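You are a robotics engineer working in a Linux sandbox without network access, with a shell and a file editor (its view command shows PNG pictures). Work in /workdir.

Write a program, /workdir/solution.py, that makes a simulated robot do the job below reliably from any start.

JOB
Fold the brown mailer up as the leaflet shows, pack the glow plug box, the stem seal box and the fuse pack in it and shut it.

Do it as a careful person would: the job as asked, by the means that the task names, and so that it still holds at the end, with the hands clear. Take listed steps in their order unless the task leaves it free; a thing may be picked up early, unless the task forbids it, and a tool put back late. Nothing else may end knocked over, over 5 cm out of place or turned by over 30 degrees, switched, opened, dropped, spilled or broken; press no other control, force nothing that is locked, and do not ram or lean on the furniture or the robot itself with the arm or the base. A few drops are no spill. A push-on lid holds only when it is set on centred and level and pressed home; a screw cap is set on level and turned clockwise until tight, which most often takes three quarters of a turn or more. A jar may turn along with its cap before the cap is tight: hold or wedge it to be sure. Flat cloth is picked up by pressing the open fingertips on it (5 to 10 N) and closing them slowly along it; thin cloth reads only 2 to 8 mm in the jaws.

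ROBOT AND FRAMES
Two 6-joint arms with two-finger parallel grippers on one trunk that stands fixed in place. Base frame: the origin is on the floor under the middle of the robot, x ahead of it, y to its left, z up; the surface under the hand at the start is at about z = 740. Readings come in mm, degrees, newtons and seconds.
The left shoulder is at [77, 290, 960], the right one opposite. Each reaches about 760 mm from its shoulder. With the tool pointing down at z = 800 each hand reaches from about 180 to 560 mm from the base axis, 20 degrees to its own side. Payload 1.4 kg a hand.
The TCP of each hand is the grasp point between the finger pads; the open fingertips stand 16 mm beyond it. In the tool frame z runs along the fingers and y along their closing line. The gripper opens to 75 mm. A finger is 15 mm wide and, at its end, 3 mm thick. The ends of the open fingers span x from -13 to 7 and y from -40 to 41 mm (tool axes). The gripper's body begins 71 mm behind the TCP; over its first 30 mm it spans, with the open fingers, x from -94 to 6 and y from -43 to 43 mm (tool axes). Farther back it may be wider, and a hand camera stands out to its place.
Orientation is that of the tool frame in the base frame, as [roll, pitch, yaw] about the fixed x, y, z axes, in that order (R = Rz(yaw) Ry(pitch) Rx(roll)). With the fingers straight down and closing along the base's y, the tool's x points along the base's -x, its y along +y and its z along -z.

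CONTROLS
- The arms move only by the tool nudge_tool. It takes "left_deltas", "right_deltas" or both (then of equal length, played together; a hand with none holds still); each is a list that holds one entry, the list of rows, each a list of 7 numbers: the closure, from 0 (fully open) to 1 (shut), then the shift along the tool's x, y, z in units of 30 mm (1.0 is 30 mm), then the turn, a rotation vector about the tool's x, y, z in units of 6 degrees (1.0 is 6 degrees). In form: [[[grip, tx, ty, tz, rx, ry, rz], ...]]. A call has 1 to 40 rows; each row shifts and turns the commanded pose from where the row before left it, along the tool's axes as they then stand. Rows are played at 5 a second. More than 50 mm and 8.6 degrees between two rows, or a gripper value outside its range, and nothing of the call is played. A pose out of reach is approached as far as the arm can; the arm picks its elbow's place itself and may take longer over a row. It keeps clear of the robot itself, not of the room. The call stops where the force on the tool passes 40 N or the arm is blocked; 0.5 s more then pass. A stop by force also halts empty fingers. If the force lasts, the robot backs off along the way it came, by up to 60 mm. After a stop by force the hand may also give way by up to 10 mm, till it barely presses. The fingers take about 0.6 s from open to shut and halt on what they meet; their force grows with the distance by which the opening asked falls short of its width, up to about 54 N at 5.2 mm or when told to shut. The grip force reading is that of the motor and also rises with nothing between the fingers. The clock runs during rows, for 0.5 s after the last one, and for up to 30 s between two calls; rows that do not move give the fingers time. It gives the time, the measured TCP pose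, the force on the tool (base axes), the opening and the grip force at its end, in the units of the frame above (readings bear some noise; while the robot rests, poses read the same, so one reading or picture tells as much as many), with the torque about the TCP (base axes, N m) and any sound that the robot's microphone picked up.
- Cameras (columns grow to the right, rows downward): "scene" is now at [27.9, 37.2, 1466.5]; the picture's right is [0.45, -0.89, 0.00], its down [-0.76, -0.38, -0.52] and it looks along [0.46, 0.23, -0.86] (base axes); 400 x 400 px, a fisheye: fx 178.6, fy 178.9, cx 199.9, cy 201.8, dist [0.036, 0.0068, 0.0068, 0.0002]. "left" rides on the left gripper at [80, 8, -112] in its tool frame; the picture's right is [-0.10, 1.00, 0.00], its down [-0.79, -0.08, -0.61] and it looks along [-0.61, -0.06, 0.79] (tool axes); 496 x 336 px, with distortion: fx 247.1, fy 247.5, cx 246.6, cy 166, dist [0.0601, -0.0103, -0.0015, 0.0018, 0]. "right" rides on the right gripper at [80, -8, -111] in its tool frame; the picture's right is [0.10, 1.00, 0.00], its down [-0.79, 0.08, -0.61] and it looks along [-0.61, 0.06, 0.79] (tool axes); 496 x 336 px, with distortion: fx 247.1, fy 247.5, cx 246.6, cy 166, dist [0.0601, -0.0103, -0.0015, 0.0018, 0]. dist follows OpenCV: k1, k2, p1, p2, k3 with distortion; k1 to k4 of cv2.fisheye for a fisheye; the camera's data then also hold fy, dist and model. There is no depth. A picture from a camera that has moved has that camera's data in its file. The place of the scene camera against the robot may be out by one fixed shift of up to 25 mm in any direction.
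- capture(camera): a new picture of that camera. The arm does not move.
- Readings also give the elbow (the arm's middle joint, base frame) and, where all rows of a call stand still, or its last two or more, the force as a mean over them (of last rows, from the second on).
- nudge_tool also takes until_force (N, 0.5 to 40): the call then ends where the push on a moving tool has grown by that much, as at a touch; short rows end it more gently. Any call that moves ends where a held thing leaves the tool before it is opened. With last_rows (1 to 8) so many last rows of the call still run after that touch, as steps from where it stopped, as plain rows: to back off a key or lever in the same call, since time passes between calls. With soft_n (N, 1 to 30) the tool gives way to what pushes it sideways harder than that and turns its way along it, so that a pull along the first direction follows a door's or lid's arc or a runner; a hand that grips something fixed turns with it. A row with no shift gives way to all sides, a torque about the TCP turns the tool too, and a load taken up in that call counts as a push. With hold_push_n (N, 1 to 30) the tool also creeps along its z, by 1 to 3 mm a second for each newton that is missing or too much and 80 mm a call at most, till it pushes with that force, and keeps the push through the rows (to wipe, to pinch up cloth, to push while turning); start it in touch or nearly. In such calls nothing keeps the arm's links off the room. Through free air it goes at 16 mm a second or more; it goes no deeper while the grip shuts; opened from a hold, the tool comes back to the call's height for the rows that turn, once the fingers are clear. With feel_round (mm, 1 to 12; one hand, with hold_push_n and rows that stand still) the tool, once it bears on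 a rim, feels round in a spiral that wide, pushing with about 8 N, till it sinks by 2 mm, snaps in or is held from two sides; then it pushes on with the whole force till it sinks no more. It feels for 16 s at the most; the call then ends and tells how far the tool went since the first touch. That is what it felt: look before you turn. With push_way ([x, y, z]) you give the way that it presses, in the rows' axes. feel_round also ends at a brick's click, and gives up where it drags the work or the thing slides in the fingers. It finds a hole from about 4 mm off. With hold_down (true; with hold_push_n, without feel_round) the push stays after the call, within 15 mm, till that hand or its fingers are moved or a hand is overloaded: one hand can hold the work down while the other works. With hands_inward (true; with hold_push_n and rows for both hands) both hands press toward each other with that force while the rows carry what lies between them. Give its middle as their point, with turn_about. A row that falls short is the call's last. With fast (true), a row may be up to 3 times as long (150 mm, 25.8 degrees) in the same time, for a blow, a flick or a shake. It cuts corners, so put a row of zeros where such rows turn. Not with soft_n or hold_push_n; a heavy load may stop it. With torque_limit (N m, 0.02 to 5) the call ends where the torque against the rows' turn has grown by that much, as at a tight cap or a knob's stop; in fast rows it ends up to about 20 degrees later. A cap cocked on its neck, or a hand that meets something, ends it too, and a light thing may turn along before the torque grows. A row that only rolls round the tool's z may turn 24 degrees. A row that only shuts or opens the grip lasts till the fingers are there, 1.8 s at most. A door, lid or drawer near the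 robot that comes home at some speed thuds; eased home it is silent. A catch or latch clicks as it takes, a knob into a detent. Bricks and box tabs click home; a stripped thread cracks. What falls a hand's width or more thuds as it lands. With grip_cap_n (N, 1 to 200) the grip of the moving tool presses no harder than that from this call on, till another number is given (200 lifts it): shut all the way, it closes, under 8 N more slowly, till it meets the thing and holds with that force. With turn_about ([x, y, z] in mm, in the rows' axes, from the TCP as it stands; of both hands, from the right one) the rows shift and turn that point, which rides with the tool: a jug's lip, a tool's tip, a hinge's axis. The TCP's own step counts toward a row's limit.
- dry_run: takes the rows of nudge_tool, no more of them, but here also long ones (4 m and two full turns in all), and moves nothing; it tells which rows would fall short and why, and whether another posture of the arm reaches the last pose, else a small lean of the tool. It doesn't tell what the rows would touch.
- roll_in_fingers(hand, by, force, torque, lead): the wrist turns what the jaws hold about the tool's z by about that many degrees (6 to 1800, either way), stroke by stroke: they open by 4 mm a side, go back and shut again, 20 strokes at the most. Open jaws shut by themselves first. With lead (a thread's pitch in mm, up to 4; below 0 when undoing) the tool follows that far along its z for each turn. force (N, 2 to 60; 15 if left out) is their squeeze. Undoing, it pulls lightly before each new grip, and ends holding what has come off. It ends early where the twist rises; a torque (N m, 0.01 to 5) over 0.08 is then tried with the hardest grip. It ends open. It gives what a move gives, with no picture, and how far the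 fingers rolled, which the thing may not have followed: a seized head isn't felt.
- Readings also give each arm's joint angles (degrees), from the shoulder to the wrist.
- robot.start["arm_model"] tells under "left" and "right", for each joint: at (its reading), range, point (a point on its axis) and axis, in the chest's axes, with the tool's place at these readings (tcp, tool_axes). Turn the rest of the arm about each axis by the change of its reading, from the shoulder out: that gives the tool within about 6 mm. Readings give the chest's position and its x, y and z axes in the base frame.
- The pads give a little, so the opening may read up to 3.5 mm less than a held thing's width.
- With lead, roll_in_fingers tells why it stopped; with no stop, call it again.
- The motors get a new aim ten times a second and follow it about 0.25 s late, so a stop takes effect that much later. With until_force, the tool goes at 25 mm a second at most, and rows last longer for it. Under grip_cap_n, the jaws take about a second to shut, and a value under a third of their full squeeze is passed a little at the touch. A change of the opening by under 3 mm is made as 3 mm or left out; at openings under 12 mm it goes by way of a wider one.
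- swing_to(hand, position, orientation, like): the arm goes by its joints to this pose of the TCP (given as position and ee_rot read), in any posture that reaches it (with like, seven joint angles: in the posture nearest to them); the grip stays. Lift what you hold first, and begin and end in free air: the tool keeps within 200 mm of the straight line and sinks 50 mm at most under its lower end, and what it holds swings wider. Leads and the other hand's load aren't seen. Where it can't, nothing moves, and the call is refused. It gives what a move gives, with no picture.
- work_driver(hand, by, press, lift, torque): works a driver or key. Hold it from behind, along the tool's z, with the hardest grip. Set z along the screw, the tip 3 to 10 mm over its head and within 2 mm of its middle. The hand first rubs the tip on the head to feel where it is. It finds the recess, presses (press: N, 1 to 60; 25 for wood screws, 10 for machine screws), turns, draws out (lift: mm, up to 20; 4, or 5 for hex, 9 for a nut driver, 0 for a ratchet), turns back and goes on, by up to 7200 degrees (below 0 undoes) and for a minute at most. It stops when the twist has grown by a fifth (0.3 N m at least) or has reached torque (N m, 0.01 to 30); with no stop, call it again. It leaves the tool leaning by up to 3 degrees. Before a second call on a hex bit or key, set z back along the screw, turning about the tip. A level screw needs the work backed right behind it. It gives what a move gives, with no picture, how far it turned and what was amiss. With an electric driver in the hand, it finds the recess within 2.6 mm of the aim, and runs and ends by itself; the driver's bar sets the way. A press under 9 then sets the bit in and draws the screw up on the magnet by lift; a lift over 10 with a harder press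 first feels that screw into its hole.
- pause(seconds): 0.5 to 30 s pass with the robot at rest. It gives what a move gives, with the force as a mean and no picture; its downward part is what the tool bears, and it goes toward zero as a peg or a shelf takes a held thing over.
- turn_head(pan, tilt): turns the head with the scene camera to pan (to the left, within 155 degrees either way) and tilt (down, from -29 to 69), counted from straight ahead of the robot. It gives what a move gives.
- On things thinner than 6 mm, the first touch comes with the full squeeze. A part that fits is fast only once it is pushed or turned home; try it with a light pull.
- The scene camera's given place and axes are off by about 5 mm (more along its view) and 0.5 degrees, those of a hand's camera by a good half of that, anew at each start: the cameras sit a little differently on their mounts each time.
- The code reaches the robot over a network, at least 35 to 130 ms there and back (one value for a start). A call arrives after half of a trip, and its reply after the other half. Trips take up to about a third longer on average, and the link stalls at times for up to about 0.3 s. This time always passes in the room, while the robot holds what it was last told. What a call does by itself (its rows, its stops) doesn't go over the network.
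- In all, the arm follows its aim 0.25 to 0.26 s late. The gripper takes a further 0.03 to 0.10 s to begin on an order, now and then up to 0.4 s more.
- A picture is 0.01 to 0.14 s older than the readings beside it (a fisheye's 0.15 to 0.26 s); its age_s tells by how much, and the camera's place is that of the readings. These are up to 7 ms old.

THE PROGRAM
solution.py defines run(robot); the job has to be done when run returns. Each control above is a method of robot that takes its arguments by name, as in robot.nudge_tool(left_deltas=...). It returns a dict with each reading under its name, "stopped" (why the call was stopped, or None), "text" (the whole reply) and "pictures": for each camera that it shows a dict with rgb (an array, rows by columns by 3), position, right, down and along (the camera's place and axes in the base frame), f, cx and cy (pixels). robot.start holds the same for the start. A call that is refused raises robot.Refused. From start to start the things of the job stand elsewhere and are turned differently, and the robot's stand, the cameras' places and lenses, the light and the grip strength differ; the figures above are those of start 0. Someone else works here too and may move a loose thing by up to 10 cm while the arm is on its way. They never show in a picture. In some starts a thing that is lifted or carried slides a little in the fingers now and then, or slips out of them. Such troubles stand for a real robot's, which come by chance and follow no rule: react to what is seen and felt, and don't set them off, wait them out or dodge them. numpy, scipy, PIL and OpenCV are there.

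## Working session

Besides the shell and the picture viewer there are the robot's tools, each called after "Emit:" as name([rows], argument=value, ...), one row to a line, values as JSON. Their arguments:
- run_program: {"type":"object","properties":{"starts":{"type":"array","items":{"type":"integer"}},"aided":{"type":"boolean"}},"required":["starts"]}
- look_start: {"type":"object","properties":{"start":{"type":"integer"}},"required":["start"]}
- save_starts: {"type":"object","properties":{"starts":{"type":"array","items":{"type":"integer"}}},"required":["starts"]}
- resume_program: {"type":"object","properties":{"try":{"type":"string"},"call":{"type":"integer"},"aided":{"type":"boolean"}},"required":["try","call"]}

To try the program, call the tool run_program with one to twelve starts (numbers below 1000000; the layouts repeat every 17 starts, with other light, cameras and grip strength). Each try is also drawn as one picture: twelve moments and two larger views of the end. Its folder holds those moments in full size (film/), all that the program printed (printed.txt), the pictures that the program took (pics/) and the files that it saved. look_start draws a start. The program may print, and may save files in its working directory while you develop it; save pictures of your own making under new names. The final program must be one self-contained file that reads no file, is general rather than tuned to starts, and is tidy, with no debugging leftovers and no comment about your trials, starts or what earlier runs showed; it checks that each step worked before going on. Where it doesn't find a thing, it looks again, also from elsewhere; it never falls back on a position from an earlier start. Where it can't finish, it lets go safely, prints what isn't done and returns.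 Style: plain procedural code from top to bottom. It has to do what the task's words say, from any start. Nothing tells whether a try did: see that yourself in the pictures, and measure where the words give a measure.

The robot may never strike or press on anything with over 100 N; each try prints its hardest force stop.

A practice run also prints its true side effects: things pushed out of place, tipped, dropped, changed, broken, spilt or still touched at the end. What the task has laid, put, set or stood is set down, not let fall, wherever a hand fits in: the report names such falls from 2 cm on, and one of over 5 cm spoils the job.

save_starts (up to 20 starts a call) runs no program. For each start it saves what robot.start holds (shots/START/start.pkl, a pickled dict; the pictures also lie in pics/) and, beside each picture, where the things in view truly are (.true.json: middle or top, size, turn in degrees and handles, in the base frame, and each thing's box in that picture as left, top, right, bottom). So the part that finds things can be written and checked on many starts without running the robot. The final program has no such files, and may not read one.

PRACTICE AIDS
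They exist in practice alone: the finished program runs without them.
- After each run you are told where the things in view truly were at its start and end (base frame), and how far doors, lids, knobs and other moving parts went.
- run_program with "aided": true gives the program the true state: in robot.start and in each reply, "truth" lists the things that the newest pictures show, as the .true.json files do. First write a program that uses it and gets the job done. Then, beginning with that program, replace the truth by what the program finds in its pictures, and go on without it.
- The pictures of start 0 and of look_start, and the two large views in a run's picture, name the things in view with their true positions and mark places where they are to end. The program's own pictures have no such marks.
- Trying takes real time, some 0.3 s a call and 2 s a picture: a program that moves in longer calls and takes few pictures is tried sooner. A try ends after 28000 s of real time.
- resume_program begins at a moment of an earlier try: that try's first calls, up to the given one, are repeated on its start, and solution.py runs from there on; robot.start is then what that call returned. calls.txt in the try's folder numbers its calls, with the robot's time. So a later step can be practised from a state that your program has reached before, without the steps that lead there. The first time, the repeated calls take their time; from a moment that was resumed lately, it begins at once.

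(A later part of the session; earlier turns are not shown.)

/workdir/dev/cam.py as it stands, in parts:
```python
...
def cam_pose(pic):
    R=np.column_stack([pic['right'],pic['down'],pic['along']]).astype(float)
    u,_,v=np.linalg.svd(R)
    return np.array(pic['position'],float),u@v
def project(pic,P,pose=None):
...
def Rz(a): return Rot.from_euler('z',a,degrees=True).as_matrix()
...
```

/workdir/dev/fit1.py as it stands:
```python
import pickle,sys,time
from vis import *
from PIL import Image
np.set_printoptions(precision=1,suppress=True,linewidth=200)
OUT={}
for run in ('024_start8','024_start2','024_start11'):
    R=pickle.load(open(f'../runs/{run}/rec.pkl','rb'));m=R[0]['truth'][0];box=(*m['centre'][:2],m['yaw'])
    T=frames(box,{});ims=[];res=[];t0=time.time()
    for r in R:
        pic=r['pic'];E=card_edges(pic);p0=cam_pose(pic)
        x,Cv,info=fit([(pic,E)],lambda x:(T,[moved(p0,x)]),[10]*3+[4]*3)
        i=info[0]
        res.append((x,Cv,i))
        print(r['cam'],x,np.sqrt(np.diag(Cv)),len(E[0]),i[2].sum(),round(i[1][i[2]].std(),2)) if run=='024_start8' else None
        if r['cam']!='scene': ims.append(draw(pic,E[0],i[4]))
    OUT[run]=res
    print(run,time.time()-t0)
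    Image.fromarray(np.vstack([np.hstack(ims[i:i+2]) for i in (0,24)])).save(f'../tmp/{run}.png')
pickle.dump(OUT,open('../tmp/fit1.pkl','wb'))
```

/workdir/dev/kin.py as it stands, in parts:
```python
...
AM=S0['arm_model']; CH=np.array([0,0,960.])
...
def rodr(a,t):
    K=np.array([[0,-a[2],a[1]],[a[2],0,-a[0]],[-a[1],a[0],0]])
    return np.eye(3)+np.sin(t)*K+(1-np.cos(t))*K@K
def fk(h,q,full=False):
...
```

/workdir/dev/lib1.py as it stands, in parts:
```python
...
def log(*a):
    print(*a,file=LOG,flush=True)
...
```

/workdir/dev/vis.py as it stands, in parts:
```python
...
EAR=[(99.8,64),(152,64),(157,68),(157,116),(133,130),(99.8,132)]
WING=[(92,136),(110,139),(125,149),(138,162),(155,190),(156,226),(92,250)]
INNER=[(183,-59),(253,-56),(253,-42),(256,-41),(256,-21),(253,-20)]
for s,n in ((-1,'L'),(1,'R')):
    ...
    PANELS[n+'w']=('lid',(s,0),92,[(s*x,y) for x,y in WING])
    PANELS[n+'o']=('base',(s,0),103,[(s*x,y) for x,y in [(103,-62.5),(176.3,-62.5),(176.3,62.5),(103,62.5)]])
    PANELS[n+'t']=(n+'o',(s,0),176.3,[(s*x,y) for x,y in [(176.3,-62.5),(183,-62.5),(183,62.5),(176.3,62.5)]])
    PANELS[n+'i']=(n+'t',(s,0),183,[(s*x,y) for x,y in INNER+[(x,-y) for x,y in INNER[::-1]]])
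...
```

View /workdir/tmp/a.png

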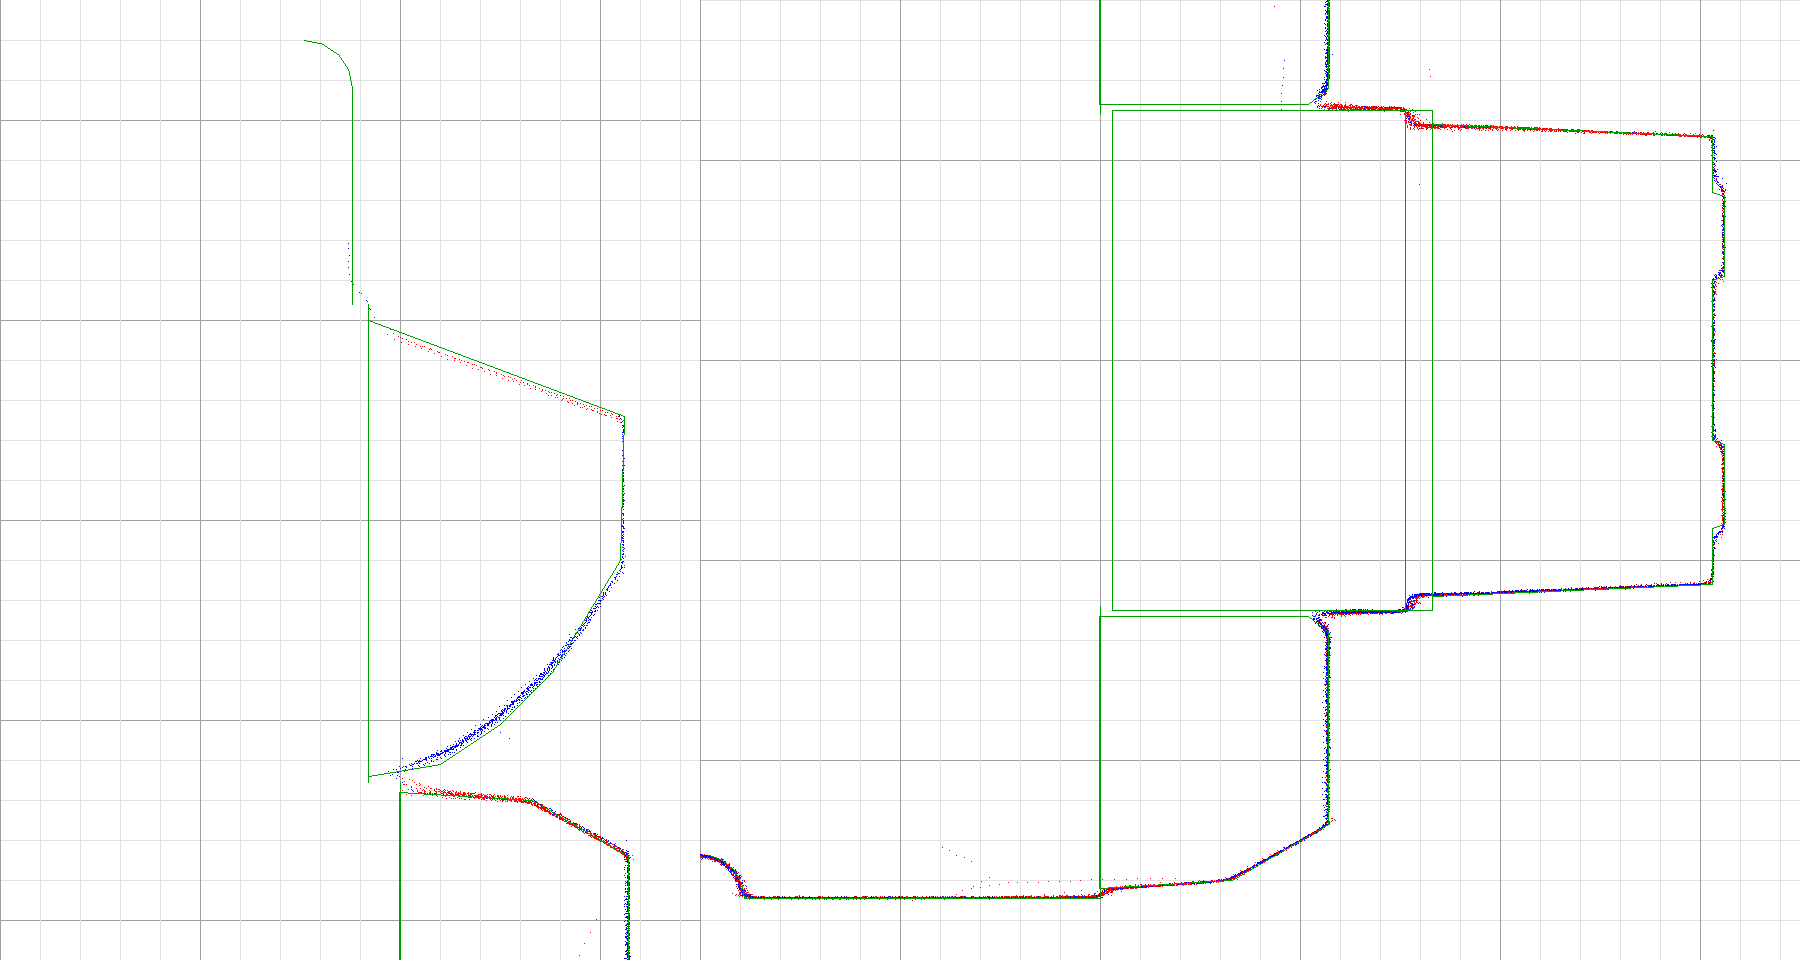

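```bash
cd /workdir/dev && python3 - <<'E'
s=open('vis.py').read()
s=s.replace("WING=[(92,136),(110,139),(125,149),(138,162),(155,190),(156,226),(92,250)]","WING=[(92,137),(100,138),(110,141.5),(120,147.5),(130,155.5),(140,166),(150,179),(155.5,188),(155.5,225),(92,248)]")
s=s.replace("INNER=[(183,-59),(253,-56),(253,-42),(256,-41),(256,-21),(253,-20)]","INNER=[(183,-58.6),(253,-56),(253,-44),(256,-42),(256,-22),(253,-20)]")
s=s.replace("[(176.3,-62.5),(183,-62.5),(183,62.5),(176.3,62.5)]","[(176.3,-58.8),(183,-58.8),(183,58.8),(176.3,58.8)]")
s=s.replace("[(103,-62.5),(176.3,-62.5),(176.3,62.5),(103,62.5)]","[(103,-63),(176.3,-63),(176.3,63),(103,63)]")
open('vis.py','w').write(s)
E
python3 fit1.py >/dev/null; cat > fit3.py <<'E'
import pickle
from vis import *
import kin
from scipy.optimize import least_squares
np.set_printoptions(precision=2,suppress=True,linewidth=200)
OUT=pickle.load(open('../tmp/fit1.pkl','rb'))
for run,res in OUT.items():
    R=pickle.load(open(f'../runs/{run}/rec.pkl','rb'));KD=pickle.load(open(f'../runs/{run}/kd.pkl','rb'))
    for h in ('left','right'):
        D=[]
        for r,(x,Cv,i) in zip(R,res):
            if r['cam']!=h: continue
            q=np.array(r['r'][h+'_joint angles'])[kin.J];c,T,ax,pt=kin.fk(h,q,True)
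            p0=cam_pose(r['pic']);Rt=Rot.from_euler('xyz',r['r'][h+'_ee_rot'],degrees=True).as_matrix()
            pt=pt+(np.array(r['r'][h+'_position'])-c)*0
            D.append((q,ax,pt,p0,Rt,x,np.linalg.cholesky(np.linalg.inv(Cv)).T,c))
        def pred(v,d,mode):
            q,ax,pt,p0,Rt,x,L,c=d
            dq=v[:6].copy()
            if mode>=1:
                com=c+Rt@[-20,0,-110]
                dq+=v[12:18]*np.cross(ax,com-pt)[:,2]/300
            if mode>=2: dq+=v[18:24]*(q-[10,20,90,50,90,0])/60
            p,Q=p0[0]+Rt@v[6:9],Rot.from_rotvec(Rt@np.radians(v[9:12])).as_matrix()
            for i in range(5,-1,-1):
                A=kin.rodr(ax[i],np.radians(dq[i]));p=pt[i]+A@(p-pt[i]);Q=A@Q
            return np.r_[p-p0[0],np.degrees(Rot.from_matrix(Q).as_rotvec())]
        for mode in (0,1,2):
            sg=np.r_[[3]*6,[3]*3,[.4]*3,[2]*6,[1]*6]
            f=lambda v:np.r_[np.concatenate([d[6]@(pred(v,d,mode)-d[5]) for d in D]),v/sg]
            s=least_squares(f,np.zeros(24),loss='soft_l1',f_scale=2)
            e=np.array([d[5]-pred(s.x,d,mode) for d in D])
            tip=np.array([ee[:3]+np.cross(np.radians(ee[3:]),d[7]-d[3][0]) for ee,d in zip(e,D)])
            print(run,h,mode,'cost',round(s.cost),s.x[:12+6*mode],'\n      res',e.std(0),'tip',tip.std(0))
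E
python3 fit3.py
```

```text
024_start8 left 0 cost 303 [ 2.15 -0.02  1.1  -3.06  2.85 -4.89 -2.4  -3.22  0.06 -0.49 -0.09  0.16] 
      res [1.55 1.98 2.04 0.34 0.34 0.22] tip [1.35 1.69 1.45]
024_start8 left 1 cost 261 [ 2.35 -1.48  0.66 -2.9   3.19 -4.72 -2.19 -2.12  1.66 -0.2  -0.14  0.13 -0.   -1.04 -0.68 -0.29  0.46 -2.83] 
      res [1.4  1.83 1.88 0.34 0.27 0.2 ] tip [1.26 1.54 1.43]
024_start8 left 2 cost 241 [ 2.31 -0.18  0.06 -2.61  3.02 -4.87 -2.4  -2.38  3.82 -0.3  -0.17  0.14  0.    0.56 -1.53 -0.54  1.73 -1.11 -0.18  1.33 -0.05 -0.19 -0.68 -0.23] 
      res [1.11 1.82 1.9  0.35 0.24 0.15] tip [1.1  1.59 1.35]
024_start8 right 0 cost 542 [-1.47  1.28 -0.57  1.42 -0.74 -1.02  1.61 -1.78 -4.46  0.2   0.47 -0.03] 
      res [1.5  2.25 1.5  0.28 0.26 0.21] tip [1.54 2.08 1.21]
024_start8 right 1 cost 366 [-1.15  2.61 -2.51  1.98 -0.51 -0.81  3.61 -2.86 -3.37  0.1   0.16  0.06 -0.    0.88 -1.67 -1.61  1.5  -0.18] 
      res [0.85 2.17 1.47 0.33 0.14 0.22] tip [0.83 2.11 1.05]
024_start8 right 2 cost 304 [-0.89  4.37 -3.4   1.6  -0.6  -1.03  4.6  -1.63 -5.12  0.14  0.37  0.05  0.    2.17 -2.72  1.22 -1.95  1.88 -0.94  0.27 -0.48 -0.9   0.33 -0.38] 
      res [0.92 1.74 1.35 0.28 0.18 0.27] tip [1.   1.6  0.95]
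024_start2 left 0 cost 560 [-0.97  2.19 -1.88  3.13  0.33 -1.18 -5.31  3.66  1.69  0.5  -0.33 -0.11] 
      res [1.54 2.21 2.7  0.39 0.62 0.22] tip [1.31 2.1  2.38]
024_start2 left 1 cost 384 [-1.14  4.27 -3.19  3.6  -0.26 -1.32 -4.52  3.5   2.16 -0.01 -0.29 -0.06  0.    1.57 -0.9  -1.17  0.71 -1.  ] 
      res [1.71 2.1  2.28 0.45 0.47 0.17] tip [1.29 2.05 1.76]
024_start2 left 2 cost 264 [-0.56  1.23 -1.65  2.78 -0.15 -1.25 -3.77  3.52 -2.51  0.09 -0.25 -0.07 -0.   -1.92  0.9   0.43  0.29  3.78 -1.5  -3.05 -0.15 -0.16  0.3  -0.33] 
      res [1.73 1.8  1.89 0.43 0.5  0.26] tip [1.27 1.38 1.43]
024_start2 right 0 cost 399 [ 0.27  1.51 -1.15  1.39  1.38 -3.71 -2.53 -1.93 -8.38  0.3   0.45  0.04] 
      res [1.46 2.39 1.2  0.21 0.31 0.15] tip [1.26 2.18 1.01]
024_start2 right 1 cost 240 [ 0.61  2.27 -2.65  1.76  1.79 -3.36 -0.44 -3.09 -5.6   0.05  0.1   0.06  0.    0.68 -1.5  -1.68  0.68 -2.  ] 
      res [0.8  1.99 1.06 0.22 0.14 0.15] tip [0.63 1.9  0.83]
024_start2 right 2 cost 207 [ 0.87  2.38 -2.91  1.48  1.77 -3.62  0.14 -2.64 -6.43 -0.01  0.12  0.05 -0.    0.56 -1.85  0.87  0.58  0.22 -0.66 -0.6  -0.34 -0.76 -0.26 -0.5 ] 
      res [0.91 1.62 0.87 0.18 0.15 0.22] tip [0.66 1.49 0.77]
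024_start11 left 0 cost 404 [ 1.39 -0.26  1.34 -2.77  2.84 -0.87  4.92 -5.97 -9.39 -0.73 -0.28  0.22] 
      res [1.87 2.52 1.87 0.35 0.38 0.18] tip [1.54 2.23 1.14]
024_start11 left 1 cost 307 [ 1.44 -2.85  1.97 -2.72  3.02 -0.86  3.74 -4.75 -5.57 -0.39 -0.15  0.19  0.   -1.25 -0.11 -1.59 -0.69 -1.23] 
      res [1.67 2.32 1.62 0.3  0.37 0.17] tip [1.32 2.07 1.16]
024_start11 left 2 cost 269 [ 1.58  0.32  1.55 -2.75  3.05 -0.81  4.08 -4.77 -5.36 -0.42 -0.43  0.17 -0.    1.4  -0.74 -3.12  1.9  -3.21 -0.24  1.08 -0.91 -0.4  -0.48  0.1 ] 
      res [1.64 2.21 1.62 0.3  0.37 0.22] tip [1.25 1.91 1.13]
024_start11 right 0 cost 420 [-0.86  0.79 -0.7   1.48 -0.71 -0.76 -0.65 -2.08  0.4   0.05 -0.    0.08] 
      res [1.08 2.31 1.43 0.33 0.31 0.2 ] tip [1.25 2.2  0.97]
024_start11 right 1 cost 269 [-0.88  1.08 -0.86  2.01 -0.81 -0.72 -0.15 -1.75  1.95  0.3  -0.11  0.05 -0.    0.2   0.31 -4.36 -0.38 -1.47] 
      res [1.03 2.03 1.39 0.31 0.23 0.2 ] tip [0.92 1.91 0.98]
024_start11 right 2 cost 228 [-0.63  2.78 -2.92  1.67 -0.78 -0.61  1.14 -1.72 -0.13  0.37 -0.12  0.05 -0.    1.38 -2.2  -0.4  -3.53 -1.4  -0.53  0.7   0.01 -0.84  0.72  0.05] 
      res [0.68 1.55 1.28 0.3  0.15 0.25] tip [0.83 1.48 0.91]
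```

```bash
cd /workdir/dev && cat > fit4.py <<'E'
import pickle,sys
from vis import *
import kin
np.set_printoptions(precision=2,suppress=True,linewidth=200)
OUT=pickle.load(open('../tmp/fit1.pkl','rb'))
D=[]
for ri,(run,res) in enumerate(OUT.items()):
    R=pickle.load(open(f'../runs/{run}/rec.pkl','rb'));KD=pickle.load(open(f'../runs/{run}/kd.pkl','rb'))
    for hi,h in enumerate(('left','right')):
        qp=np.array(R[0]['r'][h+'_joint angles'])[kin.J]
        for r,(x,Cv,i) in zip(R,res):
            if r['cam']!=h: continue
            q=np.array(r['r'][h+'_joint angles'])[kin.J];c,T,ax,pt=kin.fk(h,q,True)
            p0=cam_pose(r['pic']);Rt=Rot.from_euler('xyz',r['r'][h+'_ee_rot'],degrees=True).as_matrix()
            kd=[k for k in KD if k[0]==h and k[3]==r['r'][h+'_joint angles']][0]
            e=np.r_[kd[1][0]-kd[2][0],Rot.from_matrix(kd[1][1]@kd[2][1].T).as_rotvec()]
            lag=np.degrees(np.linalg.solve(np.vstack([np.cross(ax,c-pt).T,ax.T]),e))
            D.append(dict(ri=ri,hi=hi,q=q,ax=ax,pt=pt,p0=p0,Rt=Rt,x=x,L=np.linalg.cholesky(np.linalg.inv(Cv+np.diag([.3]*3+[.03]*3)**2)).T,c=c,lag=lag,dq=q-qp,box=R[0]['truth'][0]['centre']));qp=q
def grav(d):
    com=d['c']+d['Rt']@[-20,0,-110]
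    return -np.cross(d['ax'],com-d['pt'])[:,2]/300
FE={'grav':grav,'sgrav':lambda d:np.tanh(grav(d)*30),'dir':lambda d:np.tanh(d['dq']/1.),'lag':lambda d:np.tanh(d['lag']*5),'lin':lambda d:(d['q']-[10,20,90,50,90,0])/60,
 's1':lambda d:np.sin(np.radians(d['q'])),'c1':lambda d:np.cos(np.radians(d['q'])),'s2':lambda d:np.sin(np.radians(2*d['q'])),'c2':lambda d:np.cos(np.radians(2*d['q']))}
def solve(shared,own,mount=3,show=True):
    F={k:np.array([FE[k](d) for d in D]) for k in shared+own}
    no=12+6*len(own);ns=6*len(shared);n=6*no+ns+9
    sg=np.r_[np.tile(np.r_[[3]*6,[mount]*3,[.4]*3,[.5]*(6*len(own))],6),[2]*ns,[.4,.4,.3]*3]
    def pred(v,m):
        d=D[m];o=v[(2*d['ri']+d['hi'])*no:][:no];s=v[6*no:];b=v[6*no+ns+3*d['ri']:][:3]
        dq=o[:6].copy()
        for j,k in enumerate(own): dq+=o[12+6*j:18+6*j]*F[k][m]
        for j,k in enumerate(shared): dq+=s[6*j:6*j+6]*F[k][m]
        p,Q=d['p0'][0]+d['Rt']@o[6:9],Rot.from_rotvec(d['Rt']@np.radians(o[9:12])).as_matrix()
        for i in range(5,-1,-1):
            A=kin.rodr(d['ax'][i],np.radians(dq[i]));p=d['pt'][i]+A@(p-d['pt'][i]);Q=A@Q
        A=Rz(b[2]);p=d['box']+A@(p-d['box'])+[b[0],b[1],0];Q=A@Q
        return np.r_[p-d['p0'][0],np.degrees(Rot.from_matrix(Q).as_rotvec())]
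    v=np.zeros(n);Jm=np.zeros((len(D),6,n))
    for it in range(6):
        P=np.array([pred(v,m) for m in range(len(D))])
        if it<2:
          for m,d in enumerate(D):
            for j in [*range((2*d['ri']+d['hi'])*no,(2*d['ri']+d['hi']+1)*no),*range(6*no,6*no+ns),*range(6*no+ns+3*d['ri'],6*no+ns+3*d['ri']+3)]:
                w=v.copy();w[j]+=1e-3;Jm[m,:,j]=d['L']@(pred(w,m)-P[m])/1e-3
        r=np.array([d['L']@(d['x']-p) for d,p in zip(D,P)]);w=1/(1+(r**2).sum(1)/30)
        A=(Jm*np.sqrt(w)[:,None,None]).reshape(-1,n);b=(r*np.sqrt(w)[:,None]).ravel()
        v=v+np.linalg.solve(A.T@A+np.diag(sg**-2.),A.T@b-v/sg**2)
    e=np.array([d['x'] for d in D])-P
    tip=np.array([ee[:3]+np.cross(np.radians(ee[3:]),d['c']-d['p0'][0]) for ee,d in zip(e,D)])
    print(shared,own,'cost',round((30*np.log(1+(r**2).sum(1)/30)).sum()),round(((v/sg)**2).sum()),'tip',1.48*np.median(np.abs(tip),0),'shared',v[6*no:6*no+ns])
    if show: print(v[:6*no].reshape(6,no),v[-9:])
    return v,tip
if __name__=='__main__':
  for sh,ow in [([],[]),(['grav'],[]),(['grav','dir'],[]),(['grav','lag'],[]),(['grav','sgrav'],[]),(['grav','lin'],[]),(['grav'],['lin']),(['grav'],['s2','c2']),(['grav','dir','sgrav'],[])]:
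    solve(sh,ow,show=False)
E
python3 fit4.py
```

```text
[] [] cost 2051 243 tip [0.92 1.34 1.04] shared []
['grav'] [] cost 1740 238 tip [0.72 1.1  1.09] shared [0.   0.24 0.28 1.85 0.42 1.07]
['grav', 'dir'] [] cost 1527 241 tip [0.69 1.1  0.93] shared [ 0.    0.3   0.29  1.59  0.39  0.23 -0.07 -0.07 -0.03 -0.06 -0.06 -0.09]
['grav', 'lag'] [] cost 1594 241 tip [0.73 1.05 0.9 ] shared [ 0.    0.38  0.37  1.6   0.27  0.74 -0.02 -0.08 -0.03 -0.06 -0.04 -0.08]
['grav', 'sgrav'] [] cost 1737 239 tip [0.74 1.12 1.09] shared [ 0.    0.24  0.27  1.63 -0.06  1.43  0.    0.14 -0.27  0.03  0.04 -0.02]
['grav', 'lin'] [] cost 1587 224 tip [0.83 1.04 0.85] shared [ 0.   -0.   -0.07  2.04  0.87 -2.06 -0.54 -0.49 -0.47 -0.21  0.05 -0.19]
['grav'] ['lin'] cost 1326 141 tip [0.87 0.88 0.8 ] shared [ 0.   -0.5   1.    1.07  1.19 -1.71]
['grav'] ['s2', 'c2'] cost 1215 130 tip [0.73 0.91 0.82] shared [ 0.   -0.52  0.67  1.63 -0.23 -1.48]
['grav', 'dir', 'sgrav'] [] cost 1521 241 tip [0.68 1.1  0.92] shared [ 0.    0.3   0.29  1.42 -0.69  0.87 -0.07 -0.06 -0.02 -0.06 -0.07 -0.09  0.    0.07 -0.27  0.02  0.08 -0.03]
```

```bash
cd /workdir/dev && cat > t.py <<'E'
from fit4 import *
for j in range(6):
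    print('joint',j)
    for ri in range(3):
      for hi in range(2):
        d=[x for x in D if x['ri']==ri and x['hi']==hi and abs(x['dq'][j])>3]
        A=np.array([[1,np.sign(x['dq'][j]),grav(x)[j]] for x in d]);b=np.array([x['lag'][j] for x in d])
        s=np.linalg.lstsq(A,b,rcond=1e-3)[0];print('  ',s,round((b-A@s).std(),2),end=' |')
    print()
v,tip=solve(['grav','dir'],['lin'])
E
python3 t.py; grep -h foot_top ../shots/*/pics/*scene.true.json | head -0; python3 - <<'E'
import json,glob
print([ [t['foot_top_z'][0] for t in (lambda j: j if isinstance(j,list) else j.get('things',j))(json.load(open(f))) if t['name']=='brown mailer'] for f in sorted(glob.glob('/workdir/shots/*/pics/*scene.true.json'))])
E
```

```text
joint 0
   [0.   0.06 0.  ] 0.16 |   [-0.1   0.01  0.  ] 0.18 |   [ 0.12 -0.02  0.  ] 0.12 |   [0.07 0.04 0.  ] 0.07 |   [0.04 0.04 0.  ] 0.1 |   [-0.09 -0.02  0.  ] 0.09 |
joint 1
   [-0.27  0.04  0.27] 0.24 |   [-0.53  0.24  0.39] 0.23 |   [-0.23  0.27  0.13] 0.13 |   [-0.72  0.14  0.63] 0.18 |   [0.02 0.32 0.12] 0.25 |   [-0.59  0.13  0.67] 0.16 |
joint 2
   [ 0.34 -0.14 -0.62] 0.42 |   [-0.08  0.09  0.09] 0.36 |   [-0.72  0.05  0.88] 0.22 |   [ 0.35  0.07 -0.43] 0.21 |   [ 0.9   0.26 -1.52] 0.42 |   [-2.25  0.23  2.63] 0.34 |
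joint 3
   [ 0.14  0.43 -0.89] 0.47 |   [ 0.07  0.4  -0.87] 0.3 |   [ 0.06  0.39 -0.42] 0.21 |   [-0.14  0.19 -2.39] 0.37 |   [ 0.25  0.56 -1.04] 0.32 |   [ 0.16  0.54 -1.41] 0.23 |
joint 4
   [-0.02  0.44 -0.36] 0.13 |   [-0.01  0.53  1.08] 0.12 |   [ 0.11  0.5  -2.53] 0.1 |   [-0.01  0.58 -1.47] 0.15 |   [ 0.1   0.47 -0.68] 0.16 |   [-0.02  0.51 -0.08] 0.13 |
joint 5
   [-0.12  0.7   2.12] 0.2 |   [ 0.01  0.61 -0.78] 0.18 |   [0.1  0.39 2.61] 0.23 |   [0.07 0.53 1.77] 0.12 |   [ 0.01  0.55 -5.01] 0.12 |   [0.05 0.66 1.16] 0.08 |
['grav', 'dir'] ['lin'] cost 1151 143 tip [0.75 0.89 0.66] shared [ 0.   -0.43  0.99  0.92  1.81 -1.97 -0.04 -0.06 -0.   -0.04 -0.05 -0.09]
[[ 2.53 -0.06  0.01 -2.47  3.19 -5.78 -2.16 -1.23  3.68 -0.09  0.09  0.15  0.22  1.01 -0.26 -0.34 -0.09 -0.12]
 [-1.41  1.44 -1.06  1.45 -0.65  0.12  3.12  0.46 -2.6   0.39  0.36 -0.09 -0.46 -0.11 -0.21 -0.31  0.34 -0.18]
 [-0.56  2.81 -2.58  3.   -0.08 -1.19 -3.64  3.21  0.29  0.13 -0.07 -0.09 -0.9  -0.6  -0.13 -0.07  0.49 -0.24]
 [ 0.95  1.73 -1.74  1.38  1.88 -3.23  0.86 -1.75 -5.86  0.03  0.19  0.03 -0.49 -0.33 -0.29 -0.36  0.23 -0.3 ]
 [ 1.66 -0.27  0.89 -2.93  3.05 -1.57  4.45 -3.9  -7.72 -0.34 -0.08  0.2  -0.27  0.34 -0.53 -0.26  0.27 -0.06]
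 [-0.86  1.39 -1.36  1.34 -0.97  0.13  0.76  0.12 -0.13  0.45 -0.09  0.01 -0.57 -0.1  -0.21 -0.56  0.32  0.  ]] [-0.02  0.56  1.35  2.6   0.16  0.14  0.16  0.42  0.97]
[[740.0], [740.0], [740.0], [740.0], [740.0], [740.0], [740.0], [740.0], [740.0], [740.0], [740.0], [740.0], [740.0], [740.0], [740.0], [740.0], [740.0]]
```

```bash
cd /workdir/dev && cat > t.py <<'E'
import pickle,numpy as np,cv2
from cam import *
from PIL import Image
import kin
np.set_printoptions(precision=1,suppress=True,linewidth=200)
print(kin.LIM, kin.AM['right']['point'],kin.AM['right']['axis'],kin.AM['right']['at'],kin.AM['right']['tcp'])
rows=[]
for run in ('024_start8','024_start2','024_start11'):
    R=pickle.load(open(f'../runs/{run}/rec.pkl','rb'));row=[]
    for h in ('left','right'):
        rs=[r for r in R if r['cam']==h and r['r'][h+'_opening']>70]
        print([round(r['r'][h+'_opening'],1) for r in rs])
        im=np.median([r['pic']['rgb'] for r in rs],0).astype(np.uint8);r=rs[0]
        p=np.array(r['r'][h+'_position']);T=Rot.from_euler('xyz',r['r'][h+'_ee_rot'],degrees=True).as_matrix();o=r['r'][h+'_opening']/2
        for s in (-1,1):
            P=np.array([[5,s*o,16],[5,s*(o+2.5),16],[-7,s*o,16],[5,s*o,-20]])@T.T+p;uv=project(r['pic'],P)
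            c=np.int32(uv[0]);k=cv2.resize(im[c[1]-15:c[1]+30,c[0]-20:c[0]+20],None,fx=6,fy=6,interpolation=cv2.INTER_NEAREST)
            for q in uv: cv2.circle(k,tuple(np.int32((q-c+[20.5,15.5])*6)),3,(255,0,0),-1)
            row.append(k)
    rows.append(np.hstack(row))
Image.fromarray(np.vstack(rows)).save('../tmp/a.png')
E
python3 t.py
```

```text
{'left': array([[-148.,  173.],
       [ -88.,  118.],
       [   2.,  175.],
       [ -88.,   88.],
       [   2.,  178.],
       [-118.,  118.]]), 'right': array([[-148.,  173.],
       [ -88.,  118.],
       [   2.,  175.],
       [ -88.,   88.],
       [   2.,  178.],
       [-118.,  118.]])} [[60.0, -300.0, -40.9], [78.9, -293.4, 0.0], [78.9, -293.4, 0.0], [155.9, -266.5, 251.1], [393.4, -183.5, 233.4], [431.2, -170.4, 159.7], [394.0, -183.2, 124.1]] [[0.0, 0.0, 1.0], [-0.3297, 0.9441, 0.0], [0.0, 0.0, 0.0], [-0.3297, 0.9441, 0.0], [-0.3297, 0.9441, 0.0], [-0.9441, -0.3297, -0.006], [0.0039, 0.0072, -1.0]] [19.25, 18.0, 0.0, 89.77, 71.88, 89.68, 18.69] [350.5, -182.6, -7.0]
[74.2, 74.8, 74.2, 75.0, 75.0, 75.0, 75.0, 75.0, 74.8, 74.5, 74.8]
[74.8, 74.8, 75.0, 75.0, 75.0, 75.0, 75.0, 75.0, 74.2, 75.0, 74.8]
[75.0, 74.8, 74.5, 74.8, 74.5, 75.0, 75.0, 75.0, 74.8, 75.0, 75.0]
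[74.5, 74.8, 74.8, 75.0, 75.0, 75.0, 75.0, 74.8, 74.8, 74.5, 75.0]
[75.0, 75.0, 74.6, 74.6, 74.8, 74.6, 74.8, 74.8, 74.8, 74.8, 74.8]
[74.8, 74.8, 75.0, 75.0, 74.8, 74.6, 74.8, 74.8, 74.8, 74.8, 74.8]
```

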